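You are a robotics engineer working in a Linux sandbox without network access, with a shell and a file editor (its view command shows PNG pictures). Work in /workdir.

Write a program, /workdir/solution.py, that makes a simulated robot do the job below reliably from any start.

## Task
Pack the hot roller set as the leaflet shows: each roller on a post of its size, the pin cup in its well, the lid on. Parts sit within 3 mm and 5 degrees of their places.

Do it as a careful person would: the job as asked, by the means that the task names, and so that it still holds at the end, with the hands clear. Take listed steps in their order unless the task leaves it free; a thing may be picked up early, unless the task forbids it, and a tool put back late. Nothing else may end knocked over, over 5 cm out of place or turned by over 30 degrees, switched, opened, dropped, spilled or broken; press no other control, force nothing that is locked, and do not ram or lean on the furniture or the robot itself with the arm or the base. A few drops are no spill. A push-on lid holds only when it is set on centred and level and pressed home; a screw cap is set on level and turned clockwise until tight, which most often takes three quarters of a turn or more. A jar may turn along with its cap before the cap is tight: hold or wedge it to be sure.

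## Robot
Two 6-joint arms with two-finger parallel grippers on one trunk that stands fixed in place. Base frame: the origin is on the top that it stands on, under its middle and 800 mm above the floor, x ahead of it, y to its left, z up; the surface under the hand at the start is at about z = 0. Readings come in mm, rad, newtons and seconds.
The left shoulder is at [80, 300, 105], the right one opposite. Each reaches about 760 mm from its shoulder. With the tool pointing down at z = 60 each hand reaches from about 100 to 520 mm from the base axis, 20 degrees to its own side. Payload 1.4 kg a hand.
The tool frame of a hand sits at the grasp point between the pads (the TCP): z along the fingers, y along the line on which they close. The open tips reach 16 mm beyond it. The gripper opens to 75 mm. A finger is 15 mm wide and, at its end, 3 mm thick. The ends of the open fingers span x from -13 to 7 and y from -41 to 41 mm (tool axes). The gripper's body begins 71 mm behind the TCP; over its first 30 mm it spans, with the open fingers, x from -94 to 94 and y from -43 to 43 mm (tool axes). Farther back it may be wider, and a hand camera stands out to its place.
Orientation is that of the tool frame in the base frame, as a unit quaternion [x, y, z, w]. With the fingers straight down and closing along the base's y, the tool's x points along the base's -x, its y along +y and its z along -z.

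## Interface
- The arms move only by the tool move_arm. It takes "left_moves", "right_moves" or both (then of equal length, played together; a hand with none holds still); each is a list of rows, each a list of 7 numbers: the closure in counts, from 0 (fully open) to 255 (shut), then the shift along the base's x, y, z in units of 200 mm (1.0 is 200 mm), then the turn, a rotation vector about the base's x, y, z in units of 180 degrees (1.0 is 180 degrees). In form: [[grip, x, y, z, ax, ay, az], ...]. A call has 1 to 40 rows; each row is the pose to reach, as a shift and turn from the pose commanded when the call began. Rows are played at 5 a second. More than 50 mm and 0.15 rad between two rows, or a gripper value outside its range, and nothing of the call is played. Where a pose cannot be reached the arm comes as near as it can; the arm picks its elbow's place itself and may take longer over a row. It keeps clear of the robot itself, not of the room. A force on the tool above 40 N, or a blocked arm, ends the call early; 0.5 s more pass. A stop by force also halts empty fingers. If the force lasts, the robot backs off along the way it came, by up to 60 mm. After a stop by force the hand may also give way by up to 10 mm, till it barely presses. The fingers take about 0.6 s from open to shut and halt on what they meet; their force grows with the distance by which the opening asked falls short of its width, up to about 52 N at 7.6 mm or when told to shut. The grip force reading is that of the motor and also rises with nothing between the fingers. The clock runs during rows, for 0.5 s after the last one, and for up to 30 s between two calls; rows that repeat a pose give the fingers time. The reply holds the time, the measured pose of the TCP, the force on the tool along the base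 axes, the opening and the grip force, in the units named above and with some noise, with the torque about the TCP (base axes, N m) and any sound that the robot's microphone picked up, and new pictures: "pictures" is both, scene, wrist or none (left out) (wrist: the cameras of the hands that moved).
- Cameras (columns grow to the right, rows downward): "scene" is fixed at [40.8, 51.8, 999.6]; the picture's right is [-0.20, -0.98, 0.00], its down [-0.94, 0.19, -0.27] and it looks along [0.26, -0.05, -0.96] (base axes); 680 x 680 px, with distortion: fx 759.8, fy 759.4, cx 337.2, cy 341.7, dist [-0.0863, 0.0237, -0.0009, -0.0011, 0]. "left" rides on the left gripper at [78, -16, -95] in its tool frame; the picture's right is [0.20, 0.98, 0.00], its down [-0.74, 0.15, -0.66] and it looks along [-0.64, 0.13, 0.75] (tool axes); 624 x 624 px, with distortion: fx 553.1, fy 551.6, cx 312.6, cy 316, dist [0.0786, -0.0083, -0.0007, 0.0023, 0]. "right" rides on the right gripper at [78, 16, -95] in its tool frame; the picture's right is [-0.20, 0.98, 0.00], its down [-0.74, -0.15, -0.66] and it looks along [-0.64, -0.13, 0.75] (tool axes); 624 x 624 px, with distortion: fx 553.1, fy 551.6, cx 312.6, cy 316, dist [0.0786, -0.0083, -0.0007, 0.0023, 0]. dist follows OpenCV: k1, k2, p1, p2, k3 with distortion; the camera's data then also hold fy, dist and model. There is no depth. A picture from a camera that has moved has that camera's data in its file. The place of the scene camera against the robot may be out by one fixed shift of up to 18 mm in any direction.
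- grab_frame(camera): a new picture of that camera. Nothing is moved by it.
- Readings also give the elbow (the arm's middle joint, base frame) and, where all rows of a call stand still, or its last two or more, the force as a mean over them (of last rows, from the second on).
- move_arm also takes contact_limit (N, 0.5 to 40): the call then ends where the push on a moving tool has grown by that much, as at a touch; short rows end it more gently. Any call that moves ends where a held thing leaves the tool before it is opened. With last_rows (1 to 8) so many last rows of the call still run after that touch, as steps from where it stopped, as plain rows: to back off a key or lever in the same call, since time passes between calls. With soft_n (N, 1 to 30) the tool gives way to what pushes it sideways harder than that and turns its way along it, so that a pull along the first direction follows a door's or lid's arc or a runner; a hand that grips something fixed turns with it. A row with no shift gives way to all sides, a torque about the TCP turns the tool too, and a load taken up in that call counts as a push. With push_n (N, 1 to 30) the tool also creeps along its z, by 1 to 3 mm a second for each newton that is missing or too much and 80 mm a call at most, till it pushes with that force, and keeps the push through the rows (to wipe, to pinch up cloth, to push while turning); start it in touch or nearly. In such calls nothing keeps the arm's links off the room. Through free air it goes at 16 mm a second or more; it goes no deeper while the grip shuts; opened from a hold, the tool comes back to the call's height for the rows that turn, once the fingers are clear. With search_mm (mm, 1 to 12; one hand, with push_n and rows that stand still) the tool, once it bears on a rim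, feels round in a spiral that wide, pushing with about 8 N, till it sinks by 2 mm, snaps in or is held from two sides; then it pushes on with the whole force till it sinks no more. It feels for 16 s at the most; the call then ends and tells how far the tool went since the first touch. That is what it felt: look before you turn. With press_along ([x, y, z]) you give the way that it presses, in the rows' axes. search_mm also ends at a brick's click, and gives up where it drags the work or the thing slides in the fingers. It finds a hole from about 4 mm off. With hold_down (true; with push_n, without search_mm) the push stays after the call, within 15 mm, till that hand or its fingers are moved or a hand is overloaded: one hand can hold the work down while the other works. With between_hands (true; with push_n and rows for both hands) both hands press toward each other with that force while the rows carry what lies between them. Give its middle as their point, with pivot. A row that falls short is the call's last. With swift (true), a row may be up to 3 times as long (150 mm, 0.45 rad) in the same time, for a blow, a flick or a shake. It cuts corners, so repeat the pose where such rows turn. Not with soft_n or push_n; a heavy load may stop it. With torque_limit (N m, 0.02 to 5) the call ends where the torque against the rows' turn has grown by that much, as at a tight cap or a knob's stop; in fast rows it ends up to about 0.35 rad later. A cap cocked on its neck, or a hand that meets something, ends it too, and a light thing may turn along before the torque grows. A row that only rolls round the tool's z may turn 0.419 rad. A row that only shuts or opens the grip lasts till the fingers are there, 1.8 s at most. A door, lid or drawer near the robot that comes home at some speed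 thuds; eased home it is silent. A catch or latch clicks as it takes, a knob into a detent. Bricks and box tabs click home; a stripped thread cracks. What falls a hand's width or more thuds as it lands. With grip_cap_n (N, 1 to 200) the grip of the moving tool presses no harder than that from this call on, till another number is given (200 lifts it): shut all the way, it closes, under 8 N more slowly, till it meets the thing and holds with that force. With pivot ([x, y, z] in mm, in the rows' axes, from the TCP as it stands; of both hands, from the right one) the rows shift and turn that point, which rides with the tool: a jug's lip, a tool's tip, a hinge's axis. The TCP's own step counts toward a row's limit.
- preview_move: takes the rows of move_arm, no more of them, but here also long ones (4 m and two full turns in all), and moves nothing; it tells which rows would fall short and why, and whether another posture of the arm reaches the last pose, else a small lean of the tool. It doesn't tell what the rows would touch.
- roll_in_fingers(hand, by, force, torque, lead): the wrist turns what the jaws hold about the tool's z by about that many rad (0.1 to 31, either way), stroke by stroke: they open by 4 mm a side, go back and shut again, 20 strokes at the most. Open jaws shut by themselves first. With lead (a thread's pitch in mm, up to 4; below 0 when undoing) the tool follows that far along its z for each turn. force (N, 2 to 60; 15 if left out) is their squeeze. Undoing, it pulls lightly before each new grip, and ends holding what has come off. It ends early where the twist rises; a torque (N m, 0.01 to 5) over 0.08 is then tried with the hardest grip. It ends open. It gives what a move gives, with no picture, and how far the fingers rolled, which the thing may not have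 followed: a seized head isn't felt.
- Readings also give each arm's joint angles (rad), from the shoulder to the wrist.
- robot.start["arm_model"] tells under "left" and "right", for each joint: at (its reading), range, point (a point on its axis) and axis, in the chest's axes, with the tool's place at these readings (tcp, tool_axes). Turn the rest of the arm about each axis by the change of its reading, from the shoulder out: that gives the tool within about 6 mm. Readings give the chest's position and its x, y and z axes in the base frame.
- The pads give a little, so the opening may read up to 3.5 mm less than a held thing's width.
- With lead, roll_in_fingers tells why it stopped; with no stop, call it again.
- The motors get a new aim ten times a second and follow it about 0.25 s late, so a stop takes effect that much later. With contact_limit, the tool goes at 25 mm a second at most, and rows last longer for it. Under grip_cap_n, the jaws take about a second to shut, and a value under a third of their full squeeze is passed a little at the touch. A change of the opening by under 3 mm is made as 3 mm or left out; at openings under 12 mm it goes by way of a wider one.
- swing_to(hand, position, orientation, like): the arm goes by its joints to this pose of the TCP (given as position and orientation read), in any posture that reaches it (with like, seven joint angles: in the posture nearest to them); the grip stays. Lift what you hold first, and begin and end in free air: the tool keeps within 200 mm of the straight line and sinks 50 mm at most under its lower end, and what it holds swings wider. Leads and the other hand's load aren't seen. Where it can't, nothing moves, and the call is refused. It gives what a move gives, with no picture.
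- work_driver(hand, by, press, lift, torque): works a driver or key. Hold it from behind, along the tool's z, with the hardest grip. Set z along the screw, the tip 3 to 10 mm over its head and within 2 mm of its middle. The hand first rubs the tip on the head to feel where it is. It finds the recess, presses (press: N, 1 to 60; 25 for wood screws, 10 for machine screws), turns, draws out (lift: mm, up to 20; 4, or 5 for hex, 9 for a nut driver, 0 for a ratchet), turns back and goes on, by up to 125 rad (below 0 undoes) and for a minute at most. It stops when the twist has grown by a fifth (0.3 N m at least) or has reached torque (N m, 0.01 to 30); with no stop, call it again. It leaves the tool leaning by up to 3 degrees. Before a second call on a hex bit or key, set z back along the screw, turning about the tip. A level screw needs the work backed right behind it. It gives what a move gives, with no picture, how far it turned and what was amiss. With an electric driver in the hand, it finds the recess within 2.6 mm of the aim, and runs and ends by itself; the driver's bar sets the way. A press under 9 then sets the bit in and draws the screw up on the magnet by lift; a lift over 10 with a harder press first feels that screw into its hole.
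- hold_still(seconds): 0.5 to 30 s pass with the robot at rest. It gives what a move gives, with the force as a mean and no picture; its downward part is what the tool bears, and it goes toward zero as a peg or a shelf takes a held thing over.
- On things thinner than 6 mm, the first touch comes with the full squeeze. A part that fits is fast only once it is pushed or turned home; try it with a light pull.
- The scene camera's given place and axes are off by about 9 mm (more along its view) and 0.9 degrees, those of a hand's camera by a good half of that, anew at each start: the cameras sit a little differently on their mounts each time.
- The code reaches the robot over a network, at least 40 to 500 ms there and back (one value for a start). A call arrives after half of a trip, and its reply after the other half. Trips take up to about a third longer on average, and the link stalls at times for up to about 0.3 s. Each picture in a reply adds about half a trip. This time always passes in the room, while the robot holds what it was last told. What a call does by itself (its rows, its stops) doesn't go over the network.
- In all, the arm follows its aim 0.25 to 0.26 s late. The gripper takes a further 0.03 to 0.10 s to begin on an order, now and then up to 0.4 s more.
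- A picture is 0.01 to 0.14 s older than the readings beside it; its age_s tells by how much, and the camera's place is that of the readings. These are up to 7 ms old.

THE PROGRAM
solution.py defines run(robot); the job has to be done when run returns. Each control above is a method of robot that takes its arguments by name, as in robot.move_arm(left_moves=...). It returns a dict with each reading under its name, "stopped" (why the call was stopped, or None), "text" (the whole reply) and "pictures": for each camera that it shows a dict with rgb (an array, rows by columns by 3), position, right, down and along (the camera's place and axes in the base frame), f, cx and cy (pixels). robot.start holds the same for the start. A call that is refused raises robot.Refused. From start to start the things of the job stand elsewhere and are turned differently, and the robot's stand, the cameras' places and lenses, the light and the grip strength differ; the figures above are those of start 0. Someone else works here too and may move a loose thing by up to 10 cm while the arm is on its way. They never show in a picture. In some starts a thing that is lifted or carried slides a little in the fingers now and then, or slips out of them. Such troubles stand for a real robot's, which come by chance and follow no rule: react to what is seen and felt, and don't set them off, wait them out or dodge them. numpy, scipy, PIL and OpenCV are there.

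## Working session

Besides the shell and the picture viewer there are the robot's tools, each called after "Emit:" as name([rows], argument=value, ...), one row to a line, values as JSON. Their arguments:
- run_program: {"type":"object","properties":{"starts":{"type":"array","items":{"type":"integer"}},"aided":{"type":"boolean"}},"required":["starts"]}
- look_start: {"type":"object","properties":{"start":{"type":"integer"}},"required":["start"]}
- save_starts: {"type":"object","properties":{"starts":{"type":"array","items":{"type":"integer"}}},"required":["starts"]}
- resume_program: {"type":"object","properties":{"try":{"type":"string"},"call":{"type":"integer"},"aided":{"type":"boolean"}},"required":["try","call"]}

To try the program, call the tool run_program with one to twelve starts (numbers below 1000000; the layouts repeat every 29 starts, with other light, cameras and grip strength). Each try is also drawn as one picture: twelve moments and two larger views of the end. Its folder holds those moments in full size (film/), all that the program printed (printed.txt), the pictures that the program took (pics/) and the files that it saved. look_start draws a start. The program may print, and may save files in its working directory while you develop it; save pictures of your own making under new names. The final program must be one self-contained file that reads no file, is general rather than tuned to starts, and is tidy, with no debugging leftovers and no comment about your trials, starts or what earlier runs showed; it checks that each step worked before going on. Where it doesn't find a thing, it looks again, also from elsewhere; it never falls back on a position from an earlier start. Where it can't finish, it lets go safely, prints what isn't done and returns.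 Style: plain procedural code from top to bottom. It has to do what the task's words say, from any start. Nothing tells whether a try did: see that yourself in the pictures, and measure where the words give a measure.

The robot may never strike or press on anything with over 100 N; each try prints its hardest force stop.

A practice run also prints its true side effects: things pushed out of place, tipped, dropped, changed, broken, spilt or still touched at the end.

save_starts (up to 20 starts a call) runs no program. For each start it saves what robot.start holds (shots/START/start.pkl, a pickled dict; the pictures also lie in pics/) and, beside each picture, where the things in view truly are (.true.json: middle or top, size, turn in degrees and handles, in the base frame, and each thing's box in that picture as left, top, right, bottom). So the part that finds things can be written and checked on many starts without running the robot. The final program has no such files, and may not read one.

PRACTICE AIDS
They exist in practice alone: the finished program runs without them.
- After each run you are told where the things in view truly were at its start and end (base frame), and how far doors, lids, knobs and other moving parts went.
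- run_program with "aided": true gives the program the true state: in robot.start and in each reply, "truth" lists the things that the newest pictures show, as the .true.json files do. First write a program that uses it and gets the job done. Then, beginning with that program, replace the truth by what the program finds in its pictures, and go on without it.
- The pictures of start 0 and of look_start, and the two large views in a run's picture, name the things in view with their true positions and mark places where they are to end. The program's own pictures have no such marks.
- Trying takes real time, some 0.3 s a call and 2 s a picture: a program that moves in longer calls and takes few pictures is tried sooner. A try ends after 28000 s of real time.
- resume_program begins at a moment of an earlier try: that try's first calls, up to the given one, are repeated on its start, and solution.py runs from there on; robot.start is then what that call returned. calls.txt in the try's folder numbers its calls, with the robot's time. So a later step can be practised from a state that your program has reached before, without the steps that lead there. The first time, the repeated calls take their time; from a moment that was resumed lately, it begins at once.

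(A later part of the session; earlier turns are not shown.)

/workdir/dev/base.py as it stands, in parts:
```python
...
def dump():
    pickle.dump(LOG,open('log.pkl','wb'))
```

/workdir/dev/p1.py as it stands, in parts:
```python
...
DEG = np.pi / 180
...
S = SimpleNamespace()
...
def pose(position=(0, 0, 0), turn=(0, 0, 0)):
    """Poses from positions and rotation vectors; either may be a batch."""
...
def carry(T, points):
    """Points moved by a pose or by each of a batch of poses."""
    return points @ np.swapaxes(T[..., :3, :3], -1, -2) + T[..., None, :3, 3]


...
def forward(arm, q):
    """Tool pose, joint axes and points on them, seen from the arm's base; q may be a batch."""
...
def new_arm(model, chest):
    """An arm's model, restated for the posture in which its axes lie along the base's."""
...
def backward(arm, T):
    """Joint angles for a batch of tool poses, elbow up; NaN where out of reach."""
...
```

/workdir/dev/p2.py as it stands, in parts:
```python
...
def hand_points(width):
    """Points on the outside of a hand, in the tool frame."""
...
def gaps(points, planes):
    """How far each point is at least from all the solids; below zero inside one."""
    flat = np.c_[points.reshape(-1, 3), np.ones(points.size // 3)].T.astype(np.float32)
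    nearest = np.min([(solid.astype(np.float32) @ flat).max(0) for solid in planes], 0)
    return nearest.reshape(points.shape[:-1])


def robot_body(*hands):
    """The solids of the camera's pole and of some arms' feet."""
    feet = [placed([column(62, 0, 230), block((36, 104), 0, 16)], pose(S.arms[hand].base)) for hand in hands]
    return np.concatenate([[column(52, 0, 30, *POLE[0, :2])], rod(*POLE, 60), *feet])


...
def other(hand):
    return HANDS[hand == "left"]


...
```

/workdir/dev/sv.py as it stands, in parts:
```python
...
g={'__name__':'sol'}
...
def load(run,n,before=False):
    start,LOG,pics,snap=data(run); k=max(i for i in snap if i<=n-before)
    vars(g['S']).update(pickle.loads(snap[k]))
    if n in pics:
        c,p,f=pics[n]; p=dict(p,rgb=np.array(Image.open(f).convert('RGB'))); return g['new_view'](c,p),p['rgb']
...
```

```bash
cd /workdir/dev; export OMP_NUM_THREADS=1 OPENBLAS_NUM_THREADS=1; cat > w10.py <<'E'
from sv import *
import re
from scipy.spatial.transform import Rotation as Ro
G=g['SimpleNamespace'](**g); S=G.S; DEG=G.DEG
D=[]
for d in sorted(glob.glob('/workdir/runs/0[1-4]*_start*')):
    run=os.path.basename(d)
    if run<'019' or run[:3] in ('024','025','026','027','028','038','039','040','041','042'): continue
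    try: start,LOG=pickle.load(open(d+'/log.pkl','rb'))
    except Exception: continue
    S.arms={h:G.new_arm(start['arm_model'][h],np.array(start['chest position'],float)) for h in G.HANDS}
    for hand,arm in S.arms.items():
        q=np.array(start[hand+'_joint angles'])[G.JOINTS]; T=G.forward(arm,q)[0]
        for i,(k,a,r) in enumerate(LOG):
            if hand+'_moves' not in a: continue
            rows=np.array(a[hand+'_moves']); X=np.tile(T,(len(rows),1,1)); X[:,:3,3]+=200*rows[:,1:4]; X[:,:3,:3]=Ro.from_rotvec(np.pi*rows[:,4:]).as_matrix()@T[:3,:3]
            m=re.search(r'\(row (\d+): (.*?); short by ([\d.]+) mm',r['text']); n=int(m[1])-1 if m else len(rows)
            W=G.pose(arm.base)@X; near=np.linalg.norm(W[:,:2,3]-(-25,0),axis=1)<300
            w=75*(1-rows[0,0]/255) or r.get(hand+'_gripper_width',30)
            if not r.get('stopped'):
                for j in range(min(n+1,len(rows))):
                    if j<n and near[j]: D.append((run,i+1,hand,W[j],G.backward(arm,X[j]),w,0,arm.base))
                    if j==n and 'body' in m[2]: D.append((run,i+1,hand,W[j],G.backward(arm,X[j]),w,float(m[3]),arm.base))
            if k=='move_arm':
                T=X[-1]; q2=np.array(r[hand+'_joint angles'])[G.JOINTS]
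                if r['stopped']: T=G.forward(arm,q2)[0]
                elif m: T=G.forward(arm,q2+np.clip(np.nan_to_num(G.backward(arm,T)-q2),-G.DEAD_BAND,G.DEAD_BAND))[0]
pickle.dump((D,S.arms),open('body.pkl','wb')); print(len(D),sum(x[6]>0 for x in D))
E
python3 w10.py; cat > w11.py <<'E'
from sv import *
G=g['SimpleNamespace'](**g); S=G.S; DEG=G.DEG
np.set_printoptions(precision=0,suppress=True,linewidth=200)
D,S.arms=pickle.load(open('body.pkl','rb')); body={h:G.robot_body(G.other(h)) for h in G.HANDS}; P={}
R=[]
for run,i,h,W,q,w,short,base in D:
    k=round(w/5)*5
    if k not in P: P[k]=G.hand_points(k)
    gp=G.gaps(G.carry(W,P[k]),body[h]); R.append((gp.min(),short,run,i,h,W[:3,3],np.degrees(q),P[k][gp.argmin()]))
seen=set()
for r in sorted(R,key=lambda r:r[0]):
    if (r[1] or r[0]<22) and (r[2:4],r[1]>0) not in seen: seen.add((r[2:4],r[1]>0)); print(f'{r[0]:.0f}','SHORT %.0f'%r[1] if r[1] else 'ok',*r[2:])
E
python3 w11.py | cut -c1-150
```

```text
41142 64
-10 ok 020_start72 47 left [  48. -216.  195.] [ 83.  10. 105.   6.  80.  95.] [ -5. -40.  15.]
-10 SHORT 4 020_start75 196 right [ 82. -24.  66.] [ 89.   9. 108.  61.  88. -30.] [-77.  60. -67.]
-8 ok 020_start75 194 right [ 82. -24.  73.] [ 89.   9. 107.  63.  88. -30.] [-77.  60. -67.]
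-8 ok 019_start62 207 right [ 91. -50.  30.] [ 72.  -6. 133.  49.  89. 100.] [ 96. -22. -77.]
-7 ok 019_start62 210 right [ 91. -47.  34.] [ 72.  -8. 134.  48.  88.  99.] [ 96. -22. -77.]
-7 ok 019_start62 209 right [ 91. -49.  32.] [ 72.  -7. 134.  48.  88.  99.] [ 96. -22. -77.]
-6 ok 019_start62 208 right [ 91. -48.  37.] [ 72.  -8. 133.  49.  88. 100.] [ 96. -22. -77.]
-6 ok 020_start72 45 left [  46. -212.  179.] [ 84.  10. 109.   3.  82.  94.] [ -5. -40.  15.]
-6 ok 019_start62 211 right [ 92. -44.  44.] [ 72.  -9. 133.  49.  88.  99.] [ 96. -22. -77.]
-3 SHORT 4 022_start77 89 right [ 28. 183.  72.] [ 94.  34.  74.  46.  87. -11.] [-89. -47. -67.]
-3 ok 022_start77 89 right [ 28. 183.  80.] [ 94.  33.  73.  48.  87. -11.] [-89. -47. -67.]
-3 ok 022_start77 87 right [ 29. 184. 112.] [ 93.  33.  67.  53.  86. -11.] [-89. -47. -67.]
-3 ok 022_start77 90 right [ 35. 182. 102.] [ 93.  34.  67.  53.  87. -11.] [-89. -47. -67.]
-2 ok 019_start62 205 right [ 80. -62.  78.] [ 74. -10. 124.  60.  89.  76.] [ 96.  34. -86.]
-2 SHORT 4 020_start75 200 right [ 83. -24.  48.] [ 84.  -1. 123.  44.  80. -33.] [-89.  60. -75.]
-2 ok 022_start77 91 right [ 35. 180. 126.] [ 93.  34.  61.  60.  87. -11.] [-89. -47. -67.]
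-1 ok 020_start75 197 right [ 86. -21.  84.] [ 88.   8. 105.  64.  88. -31.] [-77.  60. -67.]
-1 ok 020_start72 99 right [-35. 110. 267.] [86. 12. 73. 70. 59. 98.] [ 96. -34. -86.]
0 ok 020_start75 200 right [ 83. -25.  56.] [ 84.  -2. 122.  46.  80. -33.] [-89.  60. -75.]
0 ok 022_start77 128 right [96. 16. 23.] [ 69.   9. 123.  42.  77.  89.] [ 96. -34. -86.]
1 SHORT 5 019_start62 201 right [ 85. -50.  63.] [ 92.  -2. 120.  58.  88. -61.] [-89.  24. -67.]
2 SHORT 11 029_start115 201 right [123. 184.  44.] [ 84.  49.  53.  66. 105.  42.] [-55.  60. -97.]
2 ok 019_start62 199 right [ 86. -50.  72.] [ 92.  -2. 119.  60.  89. -61.] [-122.   15. -170.]
2 ok 029_start115 201 right [123. 184.  52.] [ 84.  49.  51.  68. 105.  42.] [-55.  60. -97.]
2 SHORT 4 020_start72 273 right [ 92. -34.  47.] [ 85.  11. 111.  59.  87. -26.] [-77.  60. -67.]
2 ok 019_start62 202 right [ 86. -49.  67.] [ 92.  -2. 120.  59.  88. -61.] [-89.  24. -67.]
3 ok 029_start115 199 right [123. 183.  98.] [ 84.  53.  33.  83. 105.  42.] [-55.  60. -97.]
4 ok 020_start68 183 right [ 31. 151.  51.] [92. 36. 74. 54. 86. -1.] [ 96.  34. -86.]
4 SHORT 7 022_start77 94 right [ 31. 185.  71.] [ 93.  42.  60.  64.  77. -60.] [-55. -60. -67.]
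4 ok 044_start135 153 right [ 28. 185. 102.] [ 91.  30.  75.  49.  71. -47.] [-89. -60. -75.]
4 ok 020_start75 198 right [ 85. -25.  98.] [ 87.   4. 105.  65.  86. -32.] [-89.  60. -75.]
4 ok 020_start68 182 right [ 33. 150.  45.] [92. 37. 74. 54. 85. -1.] [ 96.  34. -86.]
4 ok 022_start77 130 right [95. 16. 29.] [ 69.   9. 121.  44.  76.  88.] [ 96. -22. -77.]
5 ok 022_start77 129 right [96. 17. 30.] [ 69.   9. 122.  43.  76.  88.] [ 96. -34. -86.]
5 ok 022_start77 134 right [97. 17. 31.] [ 68.   7. 123.  42.  76.  89.] [ 96. -34. -86.]
5 ok 022_start77 94 right [ 31. 185.  78.] [ 93.  41.  59.  66.  77. -60.] [-55. -60. -67.]
5 ok 022_start77 95 right [ 32. 183.  91.] [ 93.  42.  54.  70.  77. -61.] [-55. -60. -67.]
5 ok 022_start77 131 right [97. 15. 28.] [ 68.  10. 121.  45.  76.  87.] [ 96. -22. -77.]
5 SHORT 10 045_start135 157 right [ 25. 189.  64.] [ 92.  40.  64.  61.  70. -72.] [-11. -60. -67.]
5 ok 022_start77 93 right [ 27. 188.  95.] [ 94.  41.  55.  68.  77. -61.] [-33. -60. -67.]
5 ok 022_start77 135 right [97. 16. 30.] [ 68.   8. 122.  43.  76.  88.] [ 96. -34. -86.]
5 ok 020_start75 201 right [ 86. -24.  66.] [ 84.  -3. 120.  48.  80. -34.] [-89.  60. -75.]
6 ok 020_start72 273 right [ 93. -34.  55.] [ 85.  10. 110.  61.  87. -26.] [-77.  60. -67.]
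6 ok 022_start77 136 right [98. 17. 28.] [ 68.   9. 122.  43.  76.  88.] [ 96. -34. -86.]
6 ok 019_start62 203 right [ 86. -48.  81.] [ 92.  -3. 117.  61.  88. -61.] [-89.  24. -67.]
6 ok 022_start77 133 right [97. 14. 30.] [ 68.   9. 121.  44.  76.  88.] [ 96. -22. -77.]
6 ok 019_start62 212 right [ 95. -46.  79.] [ 71. -12. 127.  58.  88.  99.] [ 96. -22. -77.]
6 ok 022_start77 132 right [97. 17. 30.] [ 68.   9. 121.  45.  76.  88.] [ 96. -22. -77.]
6 ok 045_start135 157 right [ 26. 189.  72.] [ 92.  40.  63.  63.  70. -72.] [-11. -60. -67.]
6 ok 045_start135 158 right [ 32. 187. 123.] [ 91.  41.  48.  76.  70. -73.] [-33. -60. -67.]
6 ok 020_start68 184 right [ 31. 152.  64.] [92. 35. 72. 56. 86. -1.] [ 96.  34. -86.]
7 ok 029_start115 202 right [128. 180.  94.] [ 84.  53.  33.  83. 105.  42.] [-32.  65. -64.]
7 ok 020_start74 133 right [64. 54. 50.] [ 88.  14. 105.  44.  88.   2.] [  1.  60. -75.]
7 ok 045_start135 155 right [ 24. 187. 116.] [ 92.  42.  49.  75.  70. -73.] [-11. -60. -67.]
7 ok 044_start135 156 right [ 32. 184. 114.] [ 91.  41.  50.  75.  71. -72.] [-33. -60. -67.]
8 ok 020_start74 134 right [63. 56. 56.] [ 88.  14. 105.  44.  87.   2.] [  1.  60. -75.]
8 ok 020_start72 274 right [ 94. -32.  61.] [ 85.  10. 109.  61.  87. -26.] [-77.  60. -67.]
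8 SHORT 4 044_start135 155 right [ 27. 186.  72.] [ 92.  40.  63.  63.  70. -72.] [-11. -60. -67.]
8 ok 044_start135 172 right [ 35. 185. 123.] [ 87.  31.  69.  57.  59. -63.] [-77. -60. -67.]
8 ok 019_start62 204 right [ 89. -73.  98.] [ 88.  -5. 115.  66.  88. -35.] [-89.  60. -75.]
9 ok 044_start135 155 right [ 27. 186.  81.] [ 92.  40.  61.  65.  70. -72.] [-11. -60. -67.]
9 ok 035_start102 44 right [ 87. 213. 234.] [80. 35. 42. 74. 84. 89.] [-5. 38. 15.]
9 SHORT 11 045_start132 140 left [ 67. -21.  54.] [87. 29. 86. 72. 88.  7.] [  8. -25.  15.]
9 ok 020_start72 280 right [ 95. -32.  31.] [ 81.  -0. 126.  41.  81. -28.] [-89.  60. -75.]
9 ok 045_start135 166 right [ 32. 186. 126.] [ 87.  30.  70.  56.  58. -63.] [-77. -60. -67.]
9 ok 022_start77 137 right [99. 19. 40.] [ 68.   7. 121.  45.  76.  88.] [ 96. -34. -86.]
10 ok 020_start72 271 right [ 95. -33.  71.] [ 86.   9. 107.  64.  88. -26.] [-77.  60. -67.]
10 ok 020_start72 278 right [ 95. -33.  28.] [ 81.   0. 126.  41.  80. -28.] [-77.  60. -67.]
10 SHORT 14 045_start132 150 left [ 68. -22.  55.] [87. 29. 86. 72. 88.  6.] [  8. -25.  15.]
10 ok 020_start72 279 right [ 95. -31.  33.] [ 82.  -1. 126.  41.  81. -28.] [-89.  60. -75.]
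10 SHORT 3 045_start135 165 right [ 28. 188.  69.] [ 87.  31.  82.  42.  58. -63.] [-55. -60. -67.]
10 ok 020_start68 179 right [ 27. 150.  94.] [93. 35. 65. 63. 86. -0.] [ 96.  34. -86.]
10 ok 045_start135 162 right [  9. 143. 160.] [85. 31. 62. 68. 64. 25.] [ 96.  34. -86.]
10 ok 045_start135 165 right [ 28. 187.  78.] [ 87.  31.  80.  44.  58. -63.] [-55. -60. -67.]
10 SHORT 5 044_start135 171 right [ 30. 187.  69.] [ 87.  31.  82.  43.  58. -64.] [-55. -60. -67.]
10 ok 044_start135 171 right [ 30. 186.  79.] [ 87.  31.  80.  45.  58. -63.] [-55. -60. -67.]
11 ok 020_start74 135 right [63. 58. 69.] [ 88.  13. 103.  46.  87.   2.] [  1.  60. -75.]
11 ok 044_start135 169 right [ 31. 185. 110.] [ 87.  30.  73.  53.  58. -63.] [-77. -60. -67.]
11 ok 045_start135 163 right [ 27. 186. 111.] [ 87.  30.  74.  52.  58. -63.] [-55. -60. -67.]
11 ok 023_start88 39 left [  -6. -114.  296.] [83. 16. 60. 78. 63. 88.] [ 96.  34. -86.]
11 ok 023_start88 38 left [   6. -118.  285.] [83. 17. 59. 77. 66. 76.] [ 96.  34. -86.]
12 ok 020_start68 181 right [ 30. 151.  88.] [93. 36. 65. 63. 87. -1.] [ 96.  34. -86.]
12 ok 045_start135 148 right [ 61.  90. 175.] [81. 20. 71. 73. 79. 37.] [ 96.  34. -86.]
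12 SHORT 6 045_start132 155 right [ 75. -14.  62.] [ 80. -21. 143.  18.  76. -11.] [ 8. 30. 15.]
12 ok 020_start75 204 right [ 84. -24.  34.] [ 79. -11. 138.  27.  70. -35.] [-89.  60. -75.]
12 ok 035_start102 46 right [ 96. 206. 237.] [79. 33. 43. 74. 85. 88.] [-5. 38. 15.]
12 ok 022_start77 96 right [ 31. 180. 132.] [ 93.  39.  50.  74.  77. -61.] [-33. -60. -67.]
13 SHORT 8 045_start132 145 right [ 75. -13.  63.] [ 80. -21. 143.  18.  76. -11.] [ 8. 30. 15.]
13 ok 020_start72 281 right [ 95. -29.  43.] [ 81.  -1. 124.  43.  81. -28.] [-77.  60. -67.]
13 SHORT 3 045_start132 133 right [ 75. -14.  63.] [ 81. -21. 143.  17.  76. -11.] [ 8. 30. 15.]
13 ok 045_start135 152 right [ 28. 183. 106.] [ 90.  22.  89.  32.  72. -30.] [-89. -60. -75.]
13 ok 019_start62 38 right [  7.  90. 303.] [ 83.   3.  74.  72.  69. 106.] [ 96. -34. -86.]
13 SHORT 6 045_start132 135 right [ 76. -14.  62.] [ 80. -21. 143.  18.  76. -12.] [ 8. 30. 15.]
13 SHORT 3 045_start135 154 right [ 29. 185.  71.] [ 90.  23.  96.  23.  72. -30.] [-89. -60. -75.]
13 ok 045_start135 154 right [ 29. 185.  79.] [ 90.  23.  95.  25.  72. -30.] [-89. -60. -75.]
13 ok 044_start135 148 right [ 29. 183. 108.] [ 90.  22.  89.  32.  72. -30.] [-89. -60. -75.]
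13 SHORT 6 044_start135 151 right [ 26. 182.  67.] [ 90.  23.  96.  23.  71. -30.] [-89. -60. -75.]
14 ok 044_start135 119 right [ 27. 184. 107.] [ 93.  24.  84.  36.  85. -11.] [-89. -47. -67.]
14 ok 044_start135 151 right [ 27. 182.  74.] [ 90.  23.  95.  25.  71. -30.] [-89. -60. -75.]
14 ok 044_start135 150 right [ 29. 184.  72.] [ 90.  23.  96.  23.  72. -30.] [-89. -60. -75.]
14 ok 045_start135 151 right [ 21. 158. 166.] [86. 28. 64. 61. 71. 19.] [ 96.  34. -86.]
14 ok 035_start104 221 right [ 84. -22.  38.] [ 78. -11. 137.  27.  70. -36.] [-89.  60. -75.]
14 ok 022_start77 125 right [94. 17. 66.] [ 69.   7. 115.  53.  76.  88.] [ 96. -22. -77.]
14 ok 045_start132 140 left [ 68. -22.  72.] [87. 28. 83. 76. 88.  6.] [  8. -25.  15.]
14 SHORT 4 045_start129 118 right [  25. -122.   41.] [ 72. -30. 151.  54.  73. 104.] [ 96.  34. -86.]
14 ok 029_start115 209 right [118. 187.  38.] [ 81.  38.  75.  46.  73. -48.] [-89. -47. -67.]
14 ok 023_start82 106 right [ -5. 163. 101.] [ 97.  36.  62.  63.  79. -28.] [-89. -60. -75.]
14 ok 035_start104 220 right [ 85. -20.  40.] [ 78. -12. 137.  27.  70. -36.] [-89.  60. -75.]
14 ok 020_start72 101 right [ -4. 109. 264.] [82. 12. 74. 71. 61. 95.] [ 96. -34. -86.]
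14 ok 044_start133 196 right [ 85. -20.  40.] [ 78. -12. 137.  27.  70. -36.] [-89.  60. -75.]
15 ok 023_start82 105 right [ -5. 165.  83.] [ 97.  35.  69.  56.  79. -28.] [-89. -60. -75.]
15 ok 020_start75 205 right [ 85. -22.  38.] [ 78. -11. 137.  28.  70. -36.] [-89.  60. -75.]
15 ok 045_start129 100 left [  18. -124.   84.] [ 96.  46.  49.  83.  86. -23.] [-89.  60. -89.]
15 ok 045_start129 94 left [  19. -124.   64.] [ 96.  46.  54.  79.  87. -22.] [-89.  60. -89.]
15 ok 045_start132 150 left [ 68. -22.  73.] [87. 28. 83. 76. 88.  6.] [  8. -25.  15.]
15 ok 045_start135 120 right [ 27. 182. 105.] [ 93.  24.  85.  36.  85. -11.] [-89. -47. -67.]
15 ok 023_start82 101 right [ -6. 163.  58.] [ 97.  36.  72.  53.  79. -28.] [-89. -60. -75.]
15 ok 023_start82 102 right [ -7. 166.  64.] [ 97.  35.  72.  53.  79. -28.] [-89. -60. -75.]
15 ok 022_start77 123 right [98. 19. 63.] [ 68.   7. 116.  51.  76.  87.] [ 96. -22. -77.]
15 ok 035_start104 222 right [ 85. -21.  43.] [ 78. -12. 137.  28.  70. -36.] [-89.  60. -75.]
15 ok 023_start89 195 right [110.  34.  33.] [ 86.  18. 104.  60.  85. -98.] [-89.  24. -67.]
15 ok 045_start129 99 left [  17. -124.   56.] [ 96.  45.  57.  76.  86. -23.] [-89.  60. -89.]
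15 ok 035_start111 91 right [ 43. 161. 157.] [ 91.  39.  45.  78.  80. -27.] [-72. -50. -64.]
15 ok 020_start75 202 right [ 85. -28.  86.] [ 82.  -7. 120.  50.  77. -34.] [-89.  60. -75.]
15 SHORT 13 045_start135 150 right [ 28. 177.  61.] [82. 41. 70. 62. 68. 87.] [-11.  60. -67.]
15 ok 020_start74 131 right [61. 55. 90.] [88. 13. 98. 53. 87.  2.] [  1.  60. -75.]
15 SHORT 6 045_start135 122 right [ 29. 183.  70.] [ 93.  25.  92.  27.  85. -11.] [-89. -47. -67.]
15 ok 045_start135 122 right [ 29. 183.  79.] [ 93.  24.  91.  29.  85. -11.] [-89. -47. -67.]
15 ok 035_start101 195 right [ 95. -37.  34.] [ 79.  -9. 135.  33.  78. -29.] [-89.  60. -75.]
15 ok 029_start115 210 right [119. 189.  49.] [ 81.  36.  75.  46.  72. -48.] [-89. -47. -67.]
15 ok 029_start115 206 right [122. 189.  76.] [ 80.  37.  67.  55.  71. -49.] [-89. -24. -67.]
15 SHORT 3 044_start135 121 right [ 29. 183.  72.] [ 93.  24.  92.  27.  85. -11.] [-89. -47. -67.]
15 ok 044_start135 121 right [ 29. 183.  80.] [ 93.  24.  91.  29.  85. -11.] [-89. -47. -67.]
16 ok 044_start135 152 right [ 29. 182.  92.] [ 90.  22.  93.  28.  72. -30.] [-89. -60. -75.]
16 ok 023_start82 103 right [ -7. 164.  64.] [ 97.  35.  72.  53.  79. -28.] [-89. -60. -75.]
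16 ok 035_start111 95 right [ -6. 165.  69.] [ 97.  35.  71.  54.  79. -28.] [-89. -60. -75.]
16 ok 022_start77 258 right [103. 151.  43.] [ 89.  37.  74.  63.  88. -85.] [ -5. -27.  15.]
16 ok 044_start130 194 right [ 95. -35.  34.] [ 79.  -9. 135.  33.  77. -30.] [-89.  60. -75.]
16 ok 035_start103 105 right [63. 55. 54.] [88. 22. 93. 57. 87.  2.] [  8.  50. -64.]
16 ok 023_start82 99 right [ 44. 160. 158.] [ 91.  38.  45.  78.  80. -27.] [-72. -50. -64.]
16 ok 023_start81 179 right [ 64. 141.  45.] [ 90.  37.  72.  58.  87. -15.] [-122.  -15. -170.]
16 ok 029_start115 211 right [120. 190.  63.] [ 81.  36.  73.  48.  72. -48.] [-89. -24. -67.]
16 ok 029_start115 208 right [121. 187.  76.] [ 80.  37.  67.  55.  71. -48.] [-89. -24. -67.]
16 ok 045_start135 150 right [ 28. 176.  70.] [81. 40. 69. 64. 68. 86.] [-11.  60. -67.]
16 ok 044_start133 197 right [ 87. -22.  38.] [ 78. -11. 137.  27.  70. -36.] [-89.  60. -75.]
16 ok 044_start133 198 right [ 87. -21.  42.] [ 78. -12. 137.  27.  70. -36.] [-89.  60. -75.]
16 ok 035_start106 204 right [100. 151.  43.] [ 91.  37.  74.  63.  93. -84.] [ -5. -27.  15.]
16 ok 045_start129 118 right [  25. -122.   49.] [ 72. -31. 149.  57.  73. 104.] [ 96.  34. -86.]
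16 ok 029_start115 205 right [122. 188.  43.] [ 80.  37.  75.  46.  72. -48.] [-89. -24. -67.]
16 ok 035_start111 98 right [ -6. 162. 103.] [ 97.  36.  61.  64.  80. -28.] [-89. -60. -75.]
16 ok 029_start115 207 right [121. 187.  76.] [ 80.  37.  67.  55.  71. -48.] [-89. -24. -67.]
16 ok 022_start77 257 right [104. 151.  42.] [ 89.  37.  75.  62.  88. -86.] [ -5. -27.  15.]
16 ok 036_start118 212 right [111.  37.  37.] [ 86.  18. 104.  60.  85. -97.] [-89.  24. -67.]
16 ok 019_start66 199 right [123. -34.  33.] [ 72.  12. 113.  57.  94.  46.] [ 96.  34. -86.]
16 ok 035_start111 97 right [ -6. 165.  91.] [ 97.  35.  67.  58.  80. -28.] [-89. -60. -75.]
16 ok 036_start117 100 right [ 34. -88.  45.] [ 91. -26. 144.  37.  76. -25.] [-89.  24. -67.]
16 ok 023_start82 104 right [ -8. 164.  63.] [ 97.  35.  72.  53.  79. -28.] [-89. -60. -75.]
16 ok 035_start101 193 right [ 95. -34.  36.] [ 79. -10. 135.  32.  77. -29.] [-89.  60. -75.]
16 ok 020_start68 185 right [ 33. 149.  98.] [92. 35. 65. 64. 86. -1.] [ 96.  34. -86.]
17 ok 036_start117 99 right [ 35. -86.  47.] [ 91. -27. 144.  37.  76. -26.] [-89.  24. -67.]
17 ok 029_start97 196 left [ 51. 128.  73.] [ 86. -23. 133.  70.  98.  96.] [  96.  -34. -104.]
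17 ok 035_start111 96 right [ -8. 165.  65.] [ 97.  36.  71.  54.  80. -28.] [-89. -60. -75.]
17 ok 045_start135 301 right [100. 151.  45.] [ 90.  36.  75.  62.  88. -86.] [  8. -27.  15.]
17 ok 045_start129 98 left [  15. -124.   29.] [ 97.  45.  64.  69.  86. -23.] [-89.  60. -89.]
17 ok 020_start72 275 right [ 95. -36.  83.] [ 84.   5. 108.  64.  85. -27.] [-77.  60. -67.]
17 ok 022_start77 126 right [95. 16. 67.] [ 68.   7. 115.  54.  75.  87.] [ 96. -22. -77.]
17 ok 044_start130 193 right [ 95. -33.  36.] [ 79.  -9. 135.  32.  76. -30.] [-89.  60. -75.]
17 ok 023_start88 112 right [ 33. -89.  46.] [ 91. -27. 144.  37.  76. -26.] [-89.  24. -67.]
17 ok 036_start121 186 right [116. 129.  91.] [ 86.  42.  54.  82.  86. -56.] [-89. -60. -75.]
17 ok 035_start101 196 right [ 95. -35.  39.] [ 79. -10. 134.  33.  77. -29.] [-89.  60. -75.]
17 ok 035_start103 107 right [65. 54. 51.] [87. 23. 93. 57. 87.  2.] [  8.  50. -64.]
17 ok 045_start129 96 left [  15. -124.   50.] [ 97.  44.  61.  73.  86. -22.] [-89.  60. -75.]
17 ok 023_start81 180 right [ 65. 143.  45.] [ 90.  37.  73.  57.  87. -15.] [-122.  -15. -170.]
17 ok 045_start132 151 left [ 67. -23.  87.] [87. 27. 82. 77. 88.  6.] [  8. -25.  15.]
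17 ok 029_start110 189 right [ 67. 139.  46.] [ 89.  37.  73.  58.  86. -15.] [-122.  -15. -170.]
17 ok 020_start72 37 right [ 19.  77. 279.] [79.  7. 73. 77. 64. 90.] [ 96. -34. -86.]
17 ok 036_start117 101 right [ 35. -87.  49.] [ 91. -27. 144.  38.  76. -25.] [-89.  24. -67.]
17 ok 036_start121 188 right [118. 130.  73.] [ 86.  41.  60.  76.  86. -55.] [-89. -60. -75.]
17 ok 045_start132 155 right [ 75. -14.  80.] [ 80. -22. 140.  22.  76. -11.] [ 8. 30. 15.]
17 ok 044_start135 282 right [105. 150.  43.] [ 89.  36.  75.  62.  88. -86.] [ -5. -27.  15.]
17 ok 036_start121 189 right [120. 129.  74.] [ 86.  42.  58.  77.  87. -55.] [-89. -60. -75.]
17 ok 023_start89 196 right [110.  37.  39.] [ 86.  17. 104.  60.  84. -98.] [-89.  24. -67.]
18 ok 029_start115 212 right [123. 188. 105.] [ 80.  37.  62.  60.  71. -48.] [-89. -24. -67.]
18 ok 036_start118 214 right [112.  35.  34.] [ 86.  18. 104.  61.  85. -97.] [-89.  24. -67.]
18 ok 022_start77 127 right [98. 14. 64.] [ 68.   7. 115.  54.  76.  87.] [ 96. -22. -77.]
18 ok 045_start135 303 right [103. 150.  40.] [ 89.  37.  75.  62.  88. -86.] [ -5. -27.  15.]
18 ok 045_start132 145 right [ 75. -13.  81.] [ 80. -22. 140.  22.  76. -11.] [ 8. 30. 15.]
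18 ok 020_start72 277 right [ 95. -31.  65.] [ 82.  -2. 119.  50.  81. -29.] [-89.  60. -75.]
18 ok 035_start111 94 right [ -8. 164. 100.] [ 98.  36.  62.  62.  81. -28.] [-89. -60. -75.]
18 ok 045_start132 133 right [ 75. -14.  81.] [ 80. -23. 140.  22.  76. -11.] [ 8. 30. 15.]
18 ok 044_start130 195 right [ 95. -32.  40.] [ 79. -10. 134.  33.  77. -30.] [-89.  60. -75.]
18 ok 035_start111 93 right [-10. 165.  63.] [ 97.  36.  71.  53.  79. -28.] [-89. -60. -75.]
18 ok 044_start137 91 right [80. 20. 48.] [ 85.  17. 102.  56.  90.  13.] [  1.  60. -75.]
18 ok 019_start66 200 right [124. -32.  39.] [ 72.  11. 112.  57.  93.  46.] [ 96.  34. -86.]
18 ok 023_start88 113 right [ 34. -88.  50.] [ 91. -27. 144.  38.  76. -26.] [-89.  24. -67.]
18 ok 045_start129 97 left [  15. -122.   29.] [ 97.  45.  64.  70.  86. -23.] [-89.  60. -89.]
18 ok 036_start126 207 left [ 49. 129.  72.] [ 88. -23. 134.  70.  99.  97.] [  96.  -34. -104.]
18 ok 035_start103 108 right [66. 55. 58.] [88. 22. 93. 58. 87.  2.] [  1.  60. -75.]
18 ok 029_start110 190 right [ 67. 142.  47.] [ 89.  37.  73.  57.  86. -16.] [-122.  -15. -170.]
18 ok 020_start72 81 right [ -42. -111.  243.] [ 90. -33. 110.  80.  69.  95.] [ 8. 40. 15.]
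18 ok 029_start110 187 right [ 64. 141.  52.] [ 90.  36.  72.  58.  86. -15.] [-122.  -15. -170.]
18 ok 044_start132 99 right [64. 54. 50.] [88. 33. 81. 70. 88.  1.] [ 8. 25. 15.]
18 ok 036_start121 192 right [120. 130.  53.] [ 85.  41.  65.  71.  86. -55.] [-89. -60. -75.]
18 ok 035_start106 206 right [103. 149.  39.] [ 91.  38.  74.  63.  92. -84.] [ -5. -27.  15.]
19 ok 023_start88 111 right [ 34. -87.  84.] [ 91. -26. 135.  48.  76. -26.] [-89.  47. -67.]
19 ok 036_start117 102 right [ 35. -86.  60.] [ 91. -28. 142.  40.  76. -25.] [-89.  47. -67.]
19 ok 036_start118 215 right [112.  37.  40.] [ 86.  18. 103.  61.  85. -98.] [-89.  24. -67.]
19 ok 020_start72 79 right [ -31. -106.  243.] [ 87. -33. 110.  80.  69.  95.] [ 8. 40. 15.]
19 ok 044_start135 280 right [103. 151.  47.] [ 90.  36.  75.  62.  89. -85.] [  8. -25.  15.]
19 ok 020_start75 206 right [ 87. -20.  49.] [ 78. -12. 136.  29.  70. -36.] [-89.  60. -75.]
19 ok 036_start121 191 right [121. 129.  39.] [ 85.  42.  66.  69.  86. -55.] [-89. -60. -75.]
19 ok 036_start121 190 right [121. 129.  39.] [ 85.  42.  66.  69.  86. -55.] [-89. -60. -75.]
19 ok 045_start132 141 left [ 69. -24.  86.] [87. 27. 82. 77. 88.  6.] [  8. -25.  15.]
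19 ok 045_start135 123 right [ 33. 182. 139.] [ 93.  22.  80.  41.  85. -11.] [-89. -47. -67.]
19 ok 043_start3 81 right [109.  44.  21.] [71. 26. 99. 58. 80. 63.] [ 96. -22. -77.]
19 ok 035_start105 137 right [82. 43. 48.] [ 86.  15. 104.  48.  92.   8.] [  1.  60. -75.]
19 ok 036_start121 193 right [121. 128.  77.] [ 85.  43.  56.  79.  86. -55.] [-89. -60. -75.]
19 ok 029_start119 117 right [109.  46.  23.] [71. 26. 99. 58. 80. 63.] [ 96. -22. -77.]
19 ok 036_start126 208 left [ 49. 131.  63.] [ 87. -23. 136.  68.  98.  97.] [  96.  -34. -104.]
19 ok 035_start104 223 right [ 88. -18.  55.] [ 78. -13. 135.  30.  70. -36.] [-89.  60. -75.]
19 ok 043_start2 219 right [108.  36.  32.] [ 85.  18. 104.  60.  81. -99.] [-89.  24. -67.]
19 ok 045_start132 135 right [ 77. -13.  81.] [ 80. -22. 139.  23.  76. -12.] [ 8. 30. 15.]
19 ok 036_start120 202 right [ 89. -49.  34.] [ 83.  -5. 130.  47.  75. -70.] [-89.  24. -67.]
20 ok 044_start133 199 right [ 88. -18.  54.] [ 78. -13. 135.  29.  70. -36.] [-89.  60. -75.]
20 ok 036_start120 201 right [ 89. -47.  35.] [ 83.  -6. 130.  46.  75. -69.] [-89.  24. -67.]
20 ok 029_start115 203 right [126. 186.  86.] [ 80.  36.  67.  55.  72. -48.] [-89. -24. -67.]
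20 ok 019_start63 188 right [116. 129.  89.] [ 84.  42.  54.  82.  81. -57.] [-89. -60. -75.]
20 ok 029_start97 197 left [ 49. 130.  65.] [ 87. -23. 136.  68.  98.  97.] [  96.  -34. -104.]
20 ok 023_start91 206 right [ 89. -48.  33.] [ 82.  -5. 129.  47.  74. -70.] [-89.  24. -67.]
20 ok 043_start3 80 right [110.  45.  23.] [71. 26. 98. 58. 80. 63.] [ 96. -22. -77.]
20 ok 036_start120 203 right [ 89. -47.  39.] [ 83.  -6. 129.  47.  75. -70.] [-89.  24. -67.]
20 ok 029_start97 199 left [ 51. 128.  49.] [ 86. -24. 140.  63.  98.  96.] [ 96. -34. -86.]
20 ok 023_start88 114 right [ 35. -86.  61.] [ 91. -28. 142.  40.  76. -26.] [-89.  47. -67.]
20 ok 036_start126 210 left [ 50. 128.  49.] [ 87. -24. 140.  63.  98.  97.] [ 96. -34. -86.]
20 ok 035_start108 101 right [82. 21. 50.] [ 85.  16. 102.  55.  91.  13.] [  1.  60. -75.]
20 ok 029_start97 195 left [ 49. 129.  36.] [ 87. -23. 142.  60.  98.  97.] [ 96. -34. -86.]
20 ok 044_start137 90 right [82. 21. 51.] [ 85.  16. 102.  55.  91.  13.] [  1.  60. -75.]
20 ok 022_start77 259 right [103. 151.  49.] [ 90.  36.  74.  64.  88. -86.] [  8. -25.  15.]
20 ok 045_start129 116 right [  25. -123.   66.] [ 72. -32. 146.  62.  73. 103.] [ 96.  34. -86.]
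20 ok 023_start91 207 right [ 89. -45.  38.] [ 82.  -5. 129.  48.  74. -70.] [-89.  24. -67.]
20 ok 044_start132 101 right [65. 54. 53.] [88. 32. 80. 71. 88.  2.] [ 8. 25. 15.]
20 ok 043_start3 82 right [110.  45.  26.] [71. 26. 98. 58. 80. 63.] [ 96. -22. -77.]
20 ok 036_start126 206 left [ 48. 129.  35.] [ 87. -22. 142.  60.  98.  97.] [ 96. -34. -86.]
20 ok 036_start126 209 left [ 49. 130.  37.] [ 87. -23. 142.  61.  98.  97.] [  96.  -34. -104.]
21 ok 036_start126 204 left [ 50. 131.  73.] [ 87. -24. 134.  70.  99.  97.] [  96.  -34. -104.]
21 ok 029_start110 185 right [ 61. 141. 131.] [ 90.  40.  49.  79.  86. -16.] [-89. -47. -67.]
21 ok 023_start84 184 right [ 84. 138.  49.] [85. 38. 71. 60. 86.  6.] [-89.  60. -75.]
21 ok 035_start101 197 right [ 95. -33.  51.] [ 79. -11. 133.  35.  77. -29.] [-77.  60. -67.]
21 ok 022_start77 138 right [100.  16.  76.] [ 68.   4. 115.  53.  76.  88.] [ 96. -34. -86.]
21 ok 044_start130 196 right [ 96. -30.  51.] [ 79. -11. 132.  35.  77. -30.] [-77.  60. -67.]
21 ok 019_start66 201 right [125. -30.  50.] [ 72.  10. 111.  59.  93.  46.] [ 96.  34. -86.]
21 ok 029_start97 198 left [ 49. 130.  39.] [ 86. -23. 141.  61.  98.  96.] [ 96. -34. -86.]
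21 ok 023_start89 197 right [111.  39.  51.] [ 86.  16. 102.  62.  84. -98.] [-89.  24. -67.]
21 ok 029_start119 119 right [110.  43.  20.] [70. 27. 99. 58. 79. 62.] [ 96. -22. -77.]
21 ok 035_start103 109 right [66. 56. 71.] [88. 21. 91. 59. 87.  2.] [  1.  60. -75.]
21 ok 023_start84 183 right [ 84. 137.  50.] [85. 38. 71. 60. 86.  6.] [-89.  60. -75.]
21 ok 023_start84 185 right [ 84. 139.  63.] [85. 37. 69. 62. 86.  6.] [-89.  60. -75.]
21 ok 036_start117 97 right [ 44. -82.  93.] [ 89. -28. 134.  48.  77. -24.] [-89.  47. -67.]
21 ok 044_start128 113 right [ 71. -97.  48.] [ 84. -11. 131.  52.  88.   6.] [-77.  60. -67.]
21 ok 029_start97 193 left [ 50. 131.  74.] [ 87. -24. 134.  70.  98.  97.] [  96.  -34. -104.]
21 ok 029_start119 120 right [110.  45.  25.] [70. 26. 98. 58. 80. 63.] [ 96. -22. -77.]
21 ok 019_start63 190 right [120. 128.  69.] [ 84.  42.  58.  78.  83. -56.] [-89. -60. -75.]
21 ok 022_start79 99 right [84. 18. 47.] [ 84.  17. 102.  55.  90.  14.] [  8.  50. -64.]
21 ok 035_start105 136 right [85. 45. 51.] [ 86.  15. 104.  48.  92.   8.] [  1.  60. -75.]
22 ok 036_start118 216 right [112.  39.  53.] [ 86.  16. 102.  63.  85. -98.] [-89.  24. -67.]
22 SHORT 8 044_start135 146 right [ 27. 177.  66.] [82. 36. 79. 55. 69. 97.] [  1.  60. -75.]
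22 ok 036_start126 211 left [ 51. 129.  86.] [ 87. -26. 132.  72.  98.  96.] [ 96. -34. -86.]
22 ok 022_start77 260 right [103. 153.  50.] [ 90.  36.  74.  63.  88. -86.] [ -5. -20.  15.]
22 ok 044_start128 112 right [ 71. -95.  50.] [ 84. -11. 131.  51.  88.   6.] [-77.  60. -67.]
22 SHORT 10 023_start86 200 left [124. 188.  57.] [ 97. -10. 138.  70. 107. -43.] [-122.   15. -170.]
22 ok 023_start84 181 right [ 83. 135. 118.] [85. 39. 52. 78. 86.  6.] [-89.  60. -75.]
22 ok 045_start132 146 right [ 79. -13.  83.] [ 80. -23. 140.  22.  76. -11.] [ 8. 30. 15.]
22 ok 043_start2 221 right [112.  34.  29.] [ 84.  19. 104.  61.  81. -99.] [-89.  24. -67.]
22 ok 044_start135 34 right [ 21.  72. 298.] [ 79.  -1.  81.  70.  64. 103.] [ 96. -34. -86.]
22 ok 045_start132 156 right [ 78. -11.  85.] [ 80. -22. 139.  22.  76. -11.] [ 8. 30. 15.]
22 SHORT 3 029_start119 110 left [117.  34.  28.] [ 84.   4. 122.  54.  85. -89.] [-89.  24. -67.]
23 SHORT 6 044_start135 128 left [ 44. 164.  53.] [ 83.   2. 127.  72.  83.  15.] [-89. -60. -75.]
23 SHORT 5 023_start86 196 left [123. 189.  64.] [ 97. -11. 137.  72. 107. -42.] [-122.   15. -170.]
24 SHORT 4 023_start86 184 left [125. 189.  64.] [ 97. -11. 137.  72. 107. -43.] [-122.   15. -170.]
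24 SHORT 5 023_start86 192 left [124. 189.  64.] [ 97. -11. 137.  72. 107. -42.] [-122.   15. -170.]
24 SHORT 6 023_start86 188 left [124. 190.  64.] [ 97. -11. 137.  72. 107. -43.] [-122.   15. -170.]
25 SHORT 12 036_start126 200 right [ 32. 155.  58.] [89. 37. 71. 65. 92. 85.] [-32.  65. -64.]
26 SHORT 4 029_start97 189 right [ 32. 155.  68.] [88. 36. 70. 67. 91. 85.] [-32.  65. -64.]
28 SHORT 7 045_start135 161 right [ 24. 178.  66.] [ 83.  31.  87.  48.  70. 109.] [  1.  60. -75.]
33 SHORT 10 023_start86 180 left [124. 185.  58.] [ 94. -14. 139.  69. 104. -47.] [-122.   15. -170.]
40 SHORT 9 045_start135 129 left [ 43. 162.  63.] [ 80.  -0. 127.  73.  81.  21.] [-77. -60. -67.]
41 SHORT 8 044_start135 108 left [ 47. 163.  66.] [ 98. -30. 139.  68.  78. -69.] [-89.  60. -75.]
42 SHORT 9 045_start135 112 left [ 47. 163.  68.] [ 98. -30. 138.  68.  78. -69.] [-89.  60. -75.]
43 SHORT 5 045_start135 100 left [ 47. 164.  49.] [ 97. -29. 142.  61.  80. -49.] [-89.  60. -75.]
43 SHORT 3 044_start135 100 left [ 46. 163.  49.] [ 97. -29. 143.  61.  80. -49.] [-89.  47. -67.]
52 SHORT 4 045_start129 103 right [  32. -127.   61.] [ 54. -26. 151.  59.  58.  84.] [ 8. 30. 15.]
52 SHORT 10 044_start135 161 left [ 42. 163.  61.] [ 74.   3. 127.  74.  77.  24.] [-55. -60. -67.]
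53 SHORT 7 045_start129 115 right [  33. -126.   57.] [ 53. -27. 152.  57.  58.  84.] [ 8. 30. 15.]
53 SHORT 4 045_start129 110 right [  33. -131.   22.] [ 72. -31. 154.  45.  49. -71.] [ -5. -30.  15.]
56 SHORT 11 044_start135 93 left [ 44. 161.  52.] [ 78. -11. 134.  66.  82.  31.] [-55. -60. -67.]
59 SHORT 8 045_start135 134 left [ 47. 164.  67.] [ 92. -29. 138.  73.  73. -96.] [-89.  60. -75.]
61 SHORT 3 044_start135 133 left [ 46. 165.  73.] [ 93. -31. 137.  75.  73. -94.] [-89.  60. -75.]
61 SHORT 9 044_start135 112 left [ 46. 159.  58.] [ 87. -30. 141.  69.  97.  90.] [ 96. -34. -86.]
62 SHORT 8 045_start135 116 left [ 45. 159.  60.] [ 87. -30. 140.  69.  98.  90.] [ 96. -34. -86.]
64 SHORT 11 045_start135 95 left [ 45. 160.  52.] [ 75. -13. 136.  65.  82.  37.] [-11. -60. -67.]
65 SHORT 4 035_start106 97 left [ 44. 160.  60.] [ 75. -13. 134.  67.  82.  38.] [-11. -60. -67.]
66 SHORT 8 035_start106 94 left [ 44. 159.  50.] [ 88. -30. 143.  60.  95.  51.] [-33. -60. -67.]
66 SHORT 7 045_start135 139 left [ 44. 159.  60.] [ 65. -24. 141.  67.  78.  68.] [ 96. -34. -86.]
66 SHORT 8 045_start135 92 left [ 45. 159.  51.] [ 88. -30. 142.  60.  95.  51.] [-33. -60. -67.]
66 SHORT 7 044_start135 104 left [ 45. 159.  58.] [ 87. -30. 141.  65.  97.  70.] [  1. -60. -75.]
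67 SHORT 7 045_start135 105 left [ 45. 160.  59.] [ 87. -30. 141.  66.  97.  70.] [  1. -60. -75.]
69 SHORT 4 044_start135 90 left [ 45. 160.  58.] [ 88. -30. 141.  62.  95.  51.] [-33. -60. -67.]
71 SHORT 11 044_start135 96 left [ 44. 160.  60.] [ 72. -15. 136.  67.  81.  45.] [  1. -60. -75.]
73 SHORT 10 044_start135 141 left [ 43. 160.  54.] [ 65.  -1. 133.  70.  73.  35.] [-11. -60. -67.]
73 SHORT 4 045_start135 145 left [ 43. 160.  63.] [ 66.  -2. 132.  72.  73.  35.] [-11. -60. -67.]
74 SHORT 8 045_start135 108 left [ 44. 159.  53.] [ 70. -17. 139.  65.  80.  52.] [  1. -60. -75.]
76 SHORT 3 044_start135 116 left [ 44. 158.  60.] [ 67. -21. 140.  67.  79.  60.] [ 96. -34. -86.]
84 SHORT 3 045_start135 142 left [ 43. 159.  62.] [ 58.  -9. 138.  70.  69.  47.] [  8. -45. -51.]
85 SHORT 8 044_start135 138 left [ 44. 159.  53.] [ 57.  -7. 139.  67.  68.  46.] [ 86. -34. -77.]
```

```bash
cd /workdir/dev; ls; wc -l p1.py p2.py p3.py; cat mk.sh
```

```text
T.sh
base.py
body.pkl
c1.py
c2.py
cols.pkl
daz.py
drop.py
e.py
e1.py
e2.py
e3.py
ed.py
ends.py
expo.py
f1.py
g.pkl
g1.py
g10.py
g11.py
g12.py
g13.py
g14.py
g2.py
g3.py
g4.py
g5.py
g6.py
g7.py
g8.py
g9.py
good_020.py
good_035.py
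held.pkl
hook.py
kin.py
l1.py
l2.py
l3.py
l4.py
l5.py
l6.py
l7.py
l8.py
lidfind.pkl
lidposes.pkl
lidstats.pkl
lidviews.pkl
m1.py
m10.py
m2.py
m3.py
m4.py
m5.py
m6.py
m7.py
m8.py
m9.py
mk.sh
mock.log
mock.py
mont.py
old
old1_p1.py
old1_p2.py
old1_p3.py
p1.py
p2.py
p3.py
plot.py
poleD.pkl
pr.py
res.py
rp.py
scenes.pkl
self.pkl
sh.py
sv.py
t1.py
t2.py
t3.py
t4.py
t5.py
t6.py
t7.py
t_best.py
t_cup.py
t_daz.py
t_daz2.py
t_lid.py
trk.py
tu.py
u1.py
u2.py
u3.py
u4.py
u5.py
u6.py
u7.py
u8.py
views.pkl
vz.py
w1.py
w10.py
w11.py
w2.log
w2.py
w3.py
w4.py
w5.py
w6.py
w7.py
w8.py
w9.py
x1.py
x2.py
x3.py
x4.py
x5.py
y1.py
y2.py
z1.py
z2.py
z3.py
z4.py
z5.py
z6.py
z7.py
z8.py
  678 p1.py
  679 p2.py
  376 p3.py
 1733 total
#!/bin/bash
cd /workdir/dev; cat p1.py p2.py p3.py $1 hook.py > ../solution.py; python3 -c "import ast;ast.parse(open('../solution.py').read())"
```

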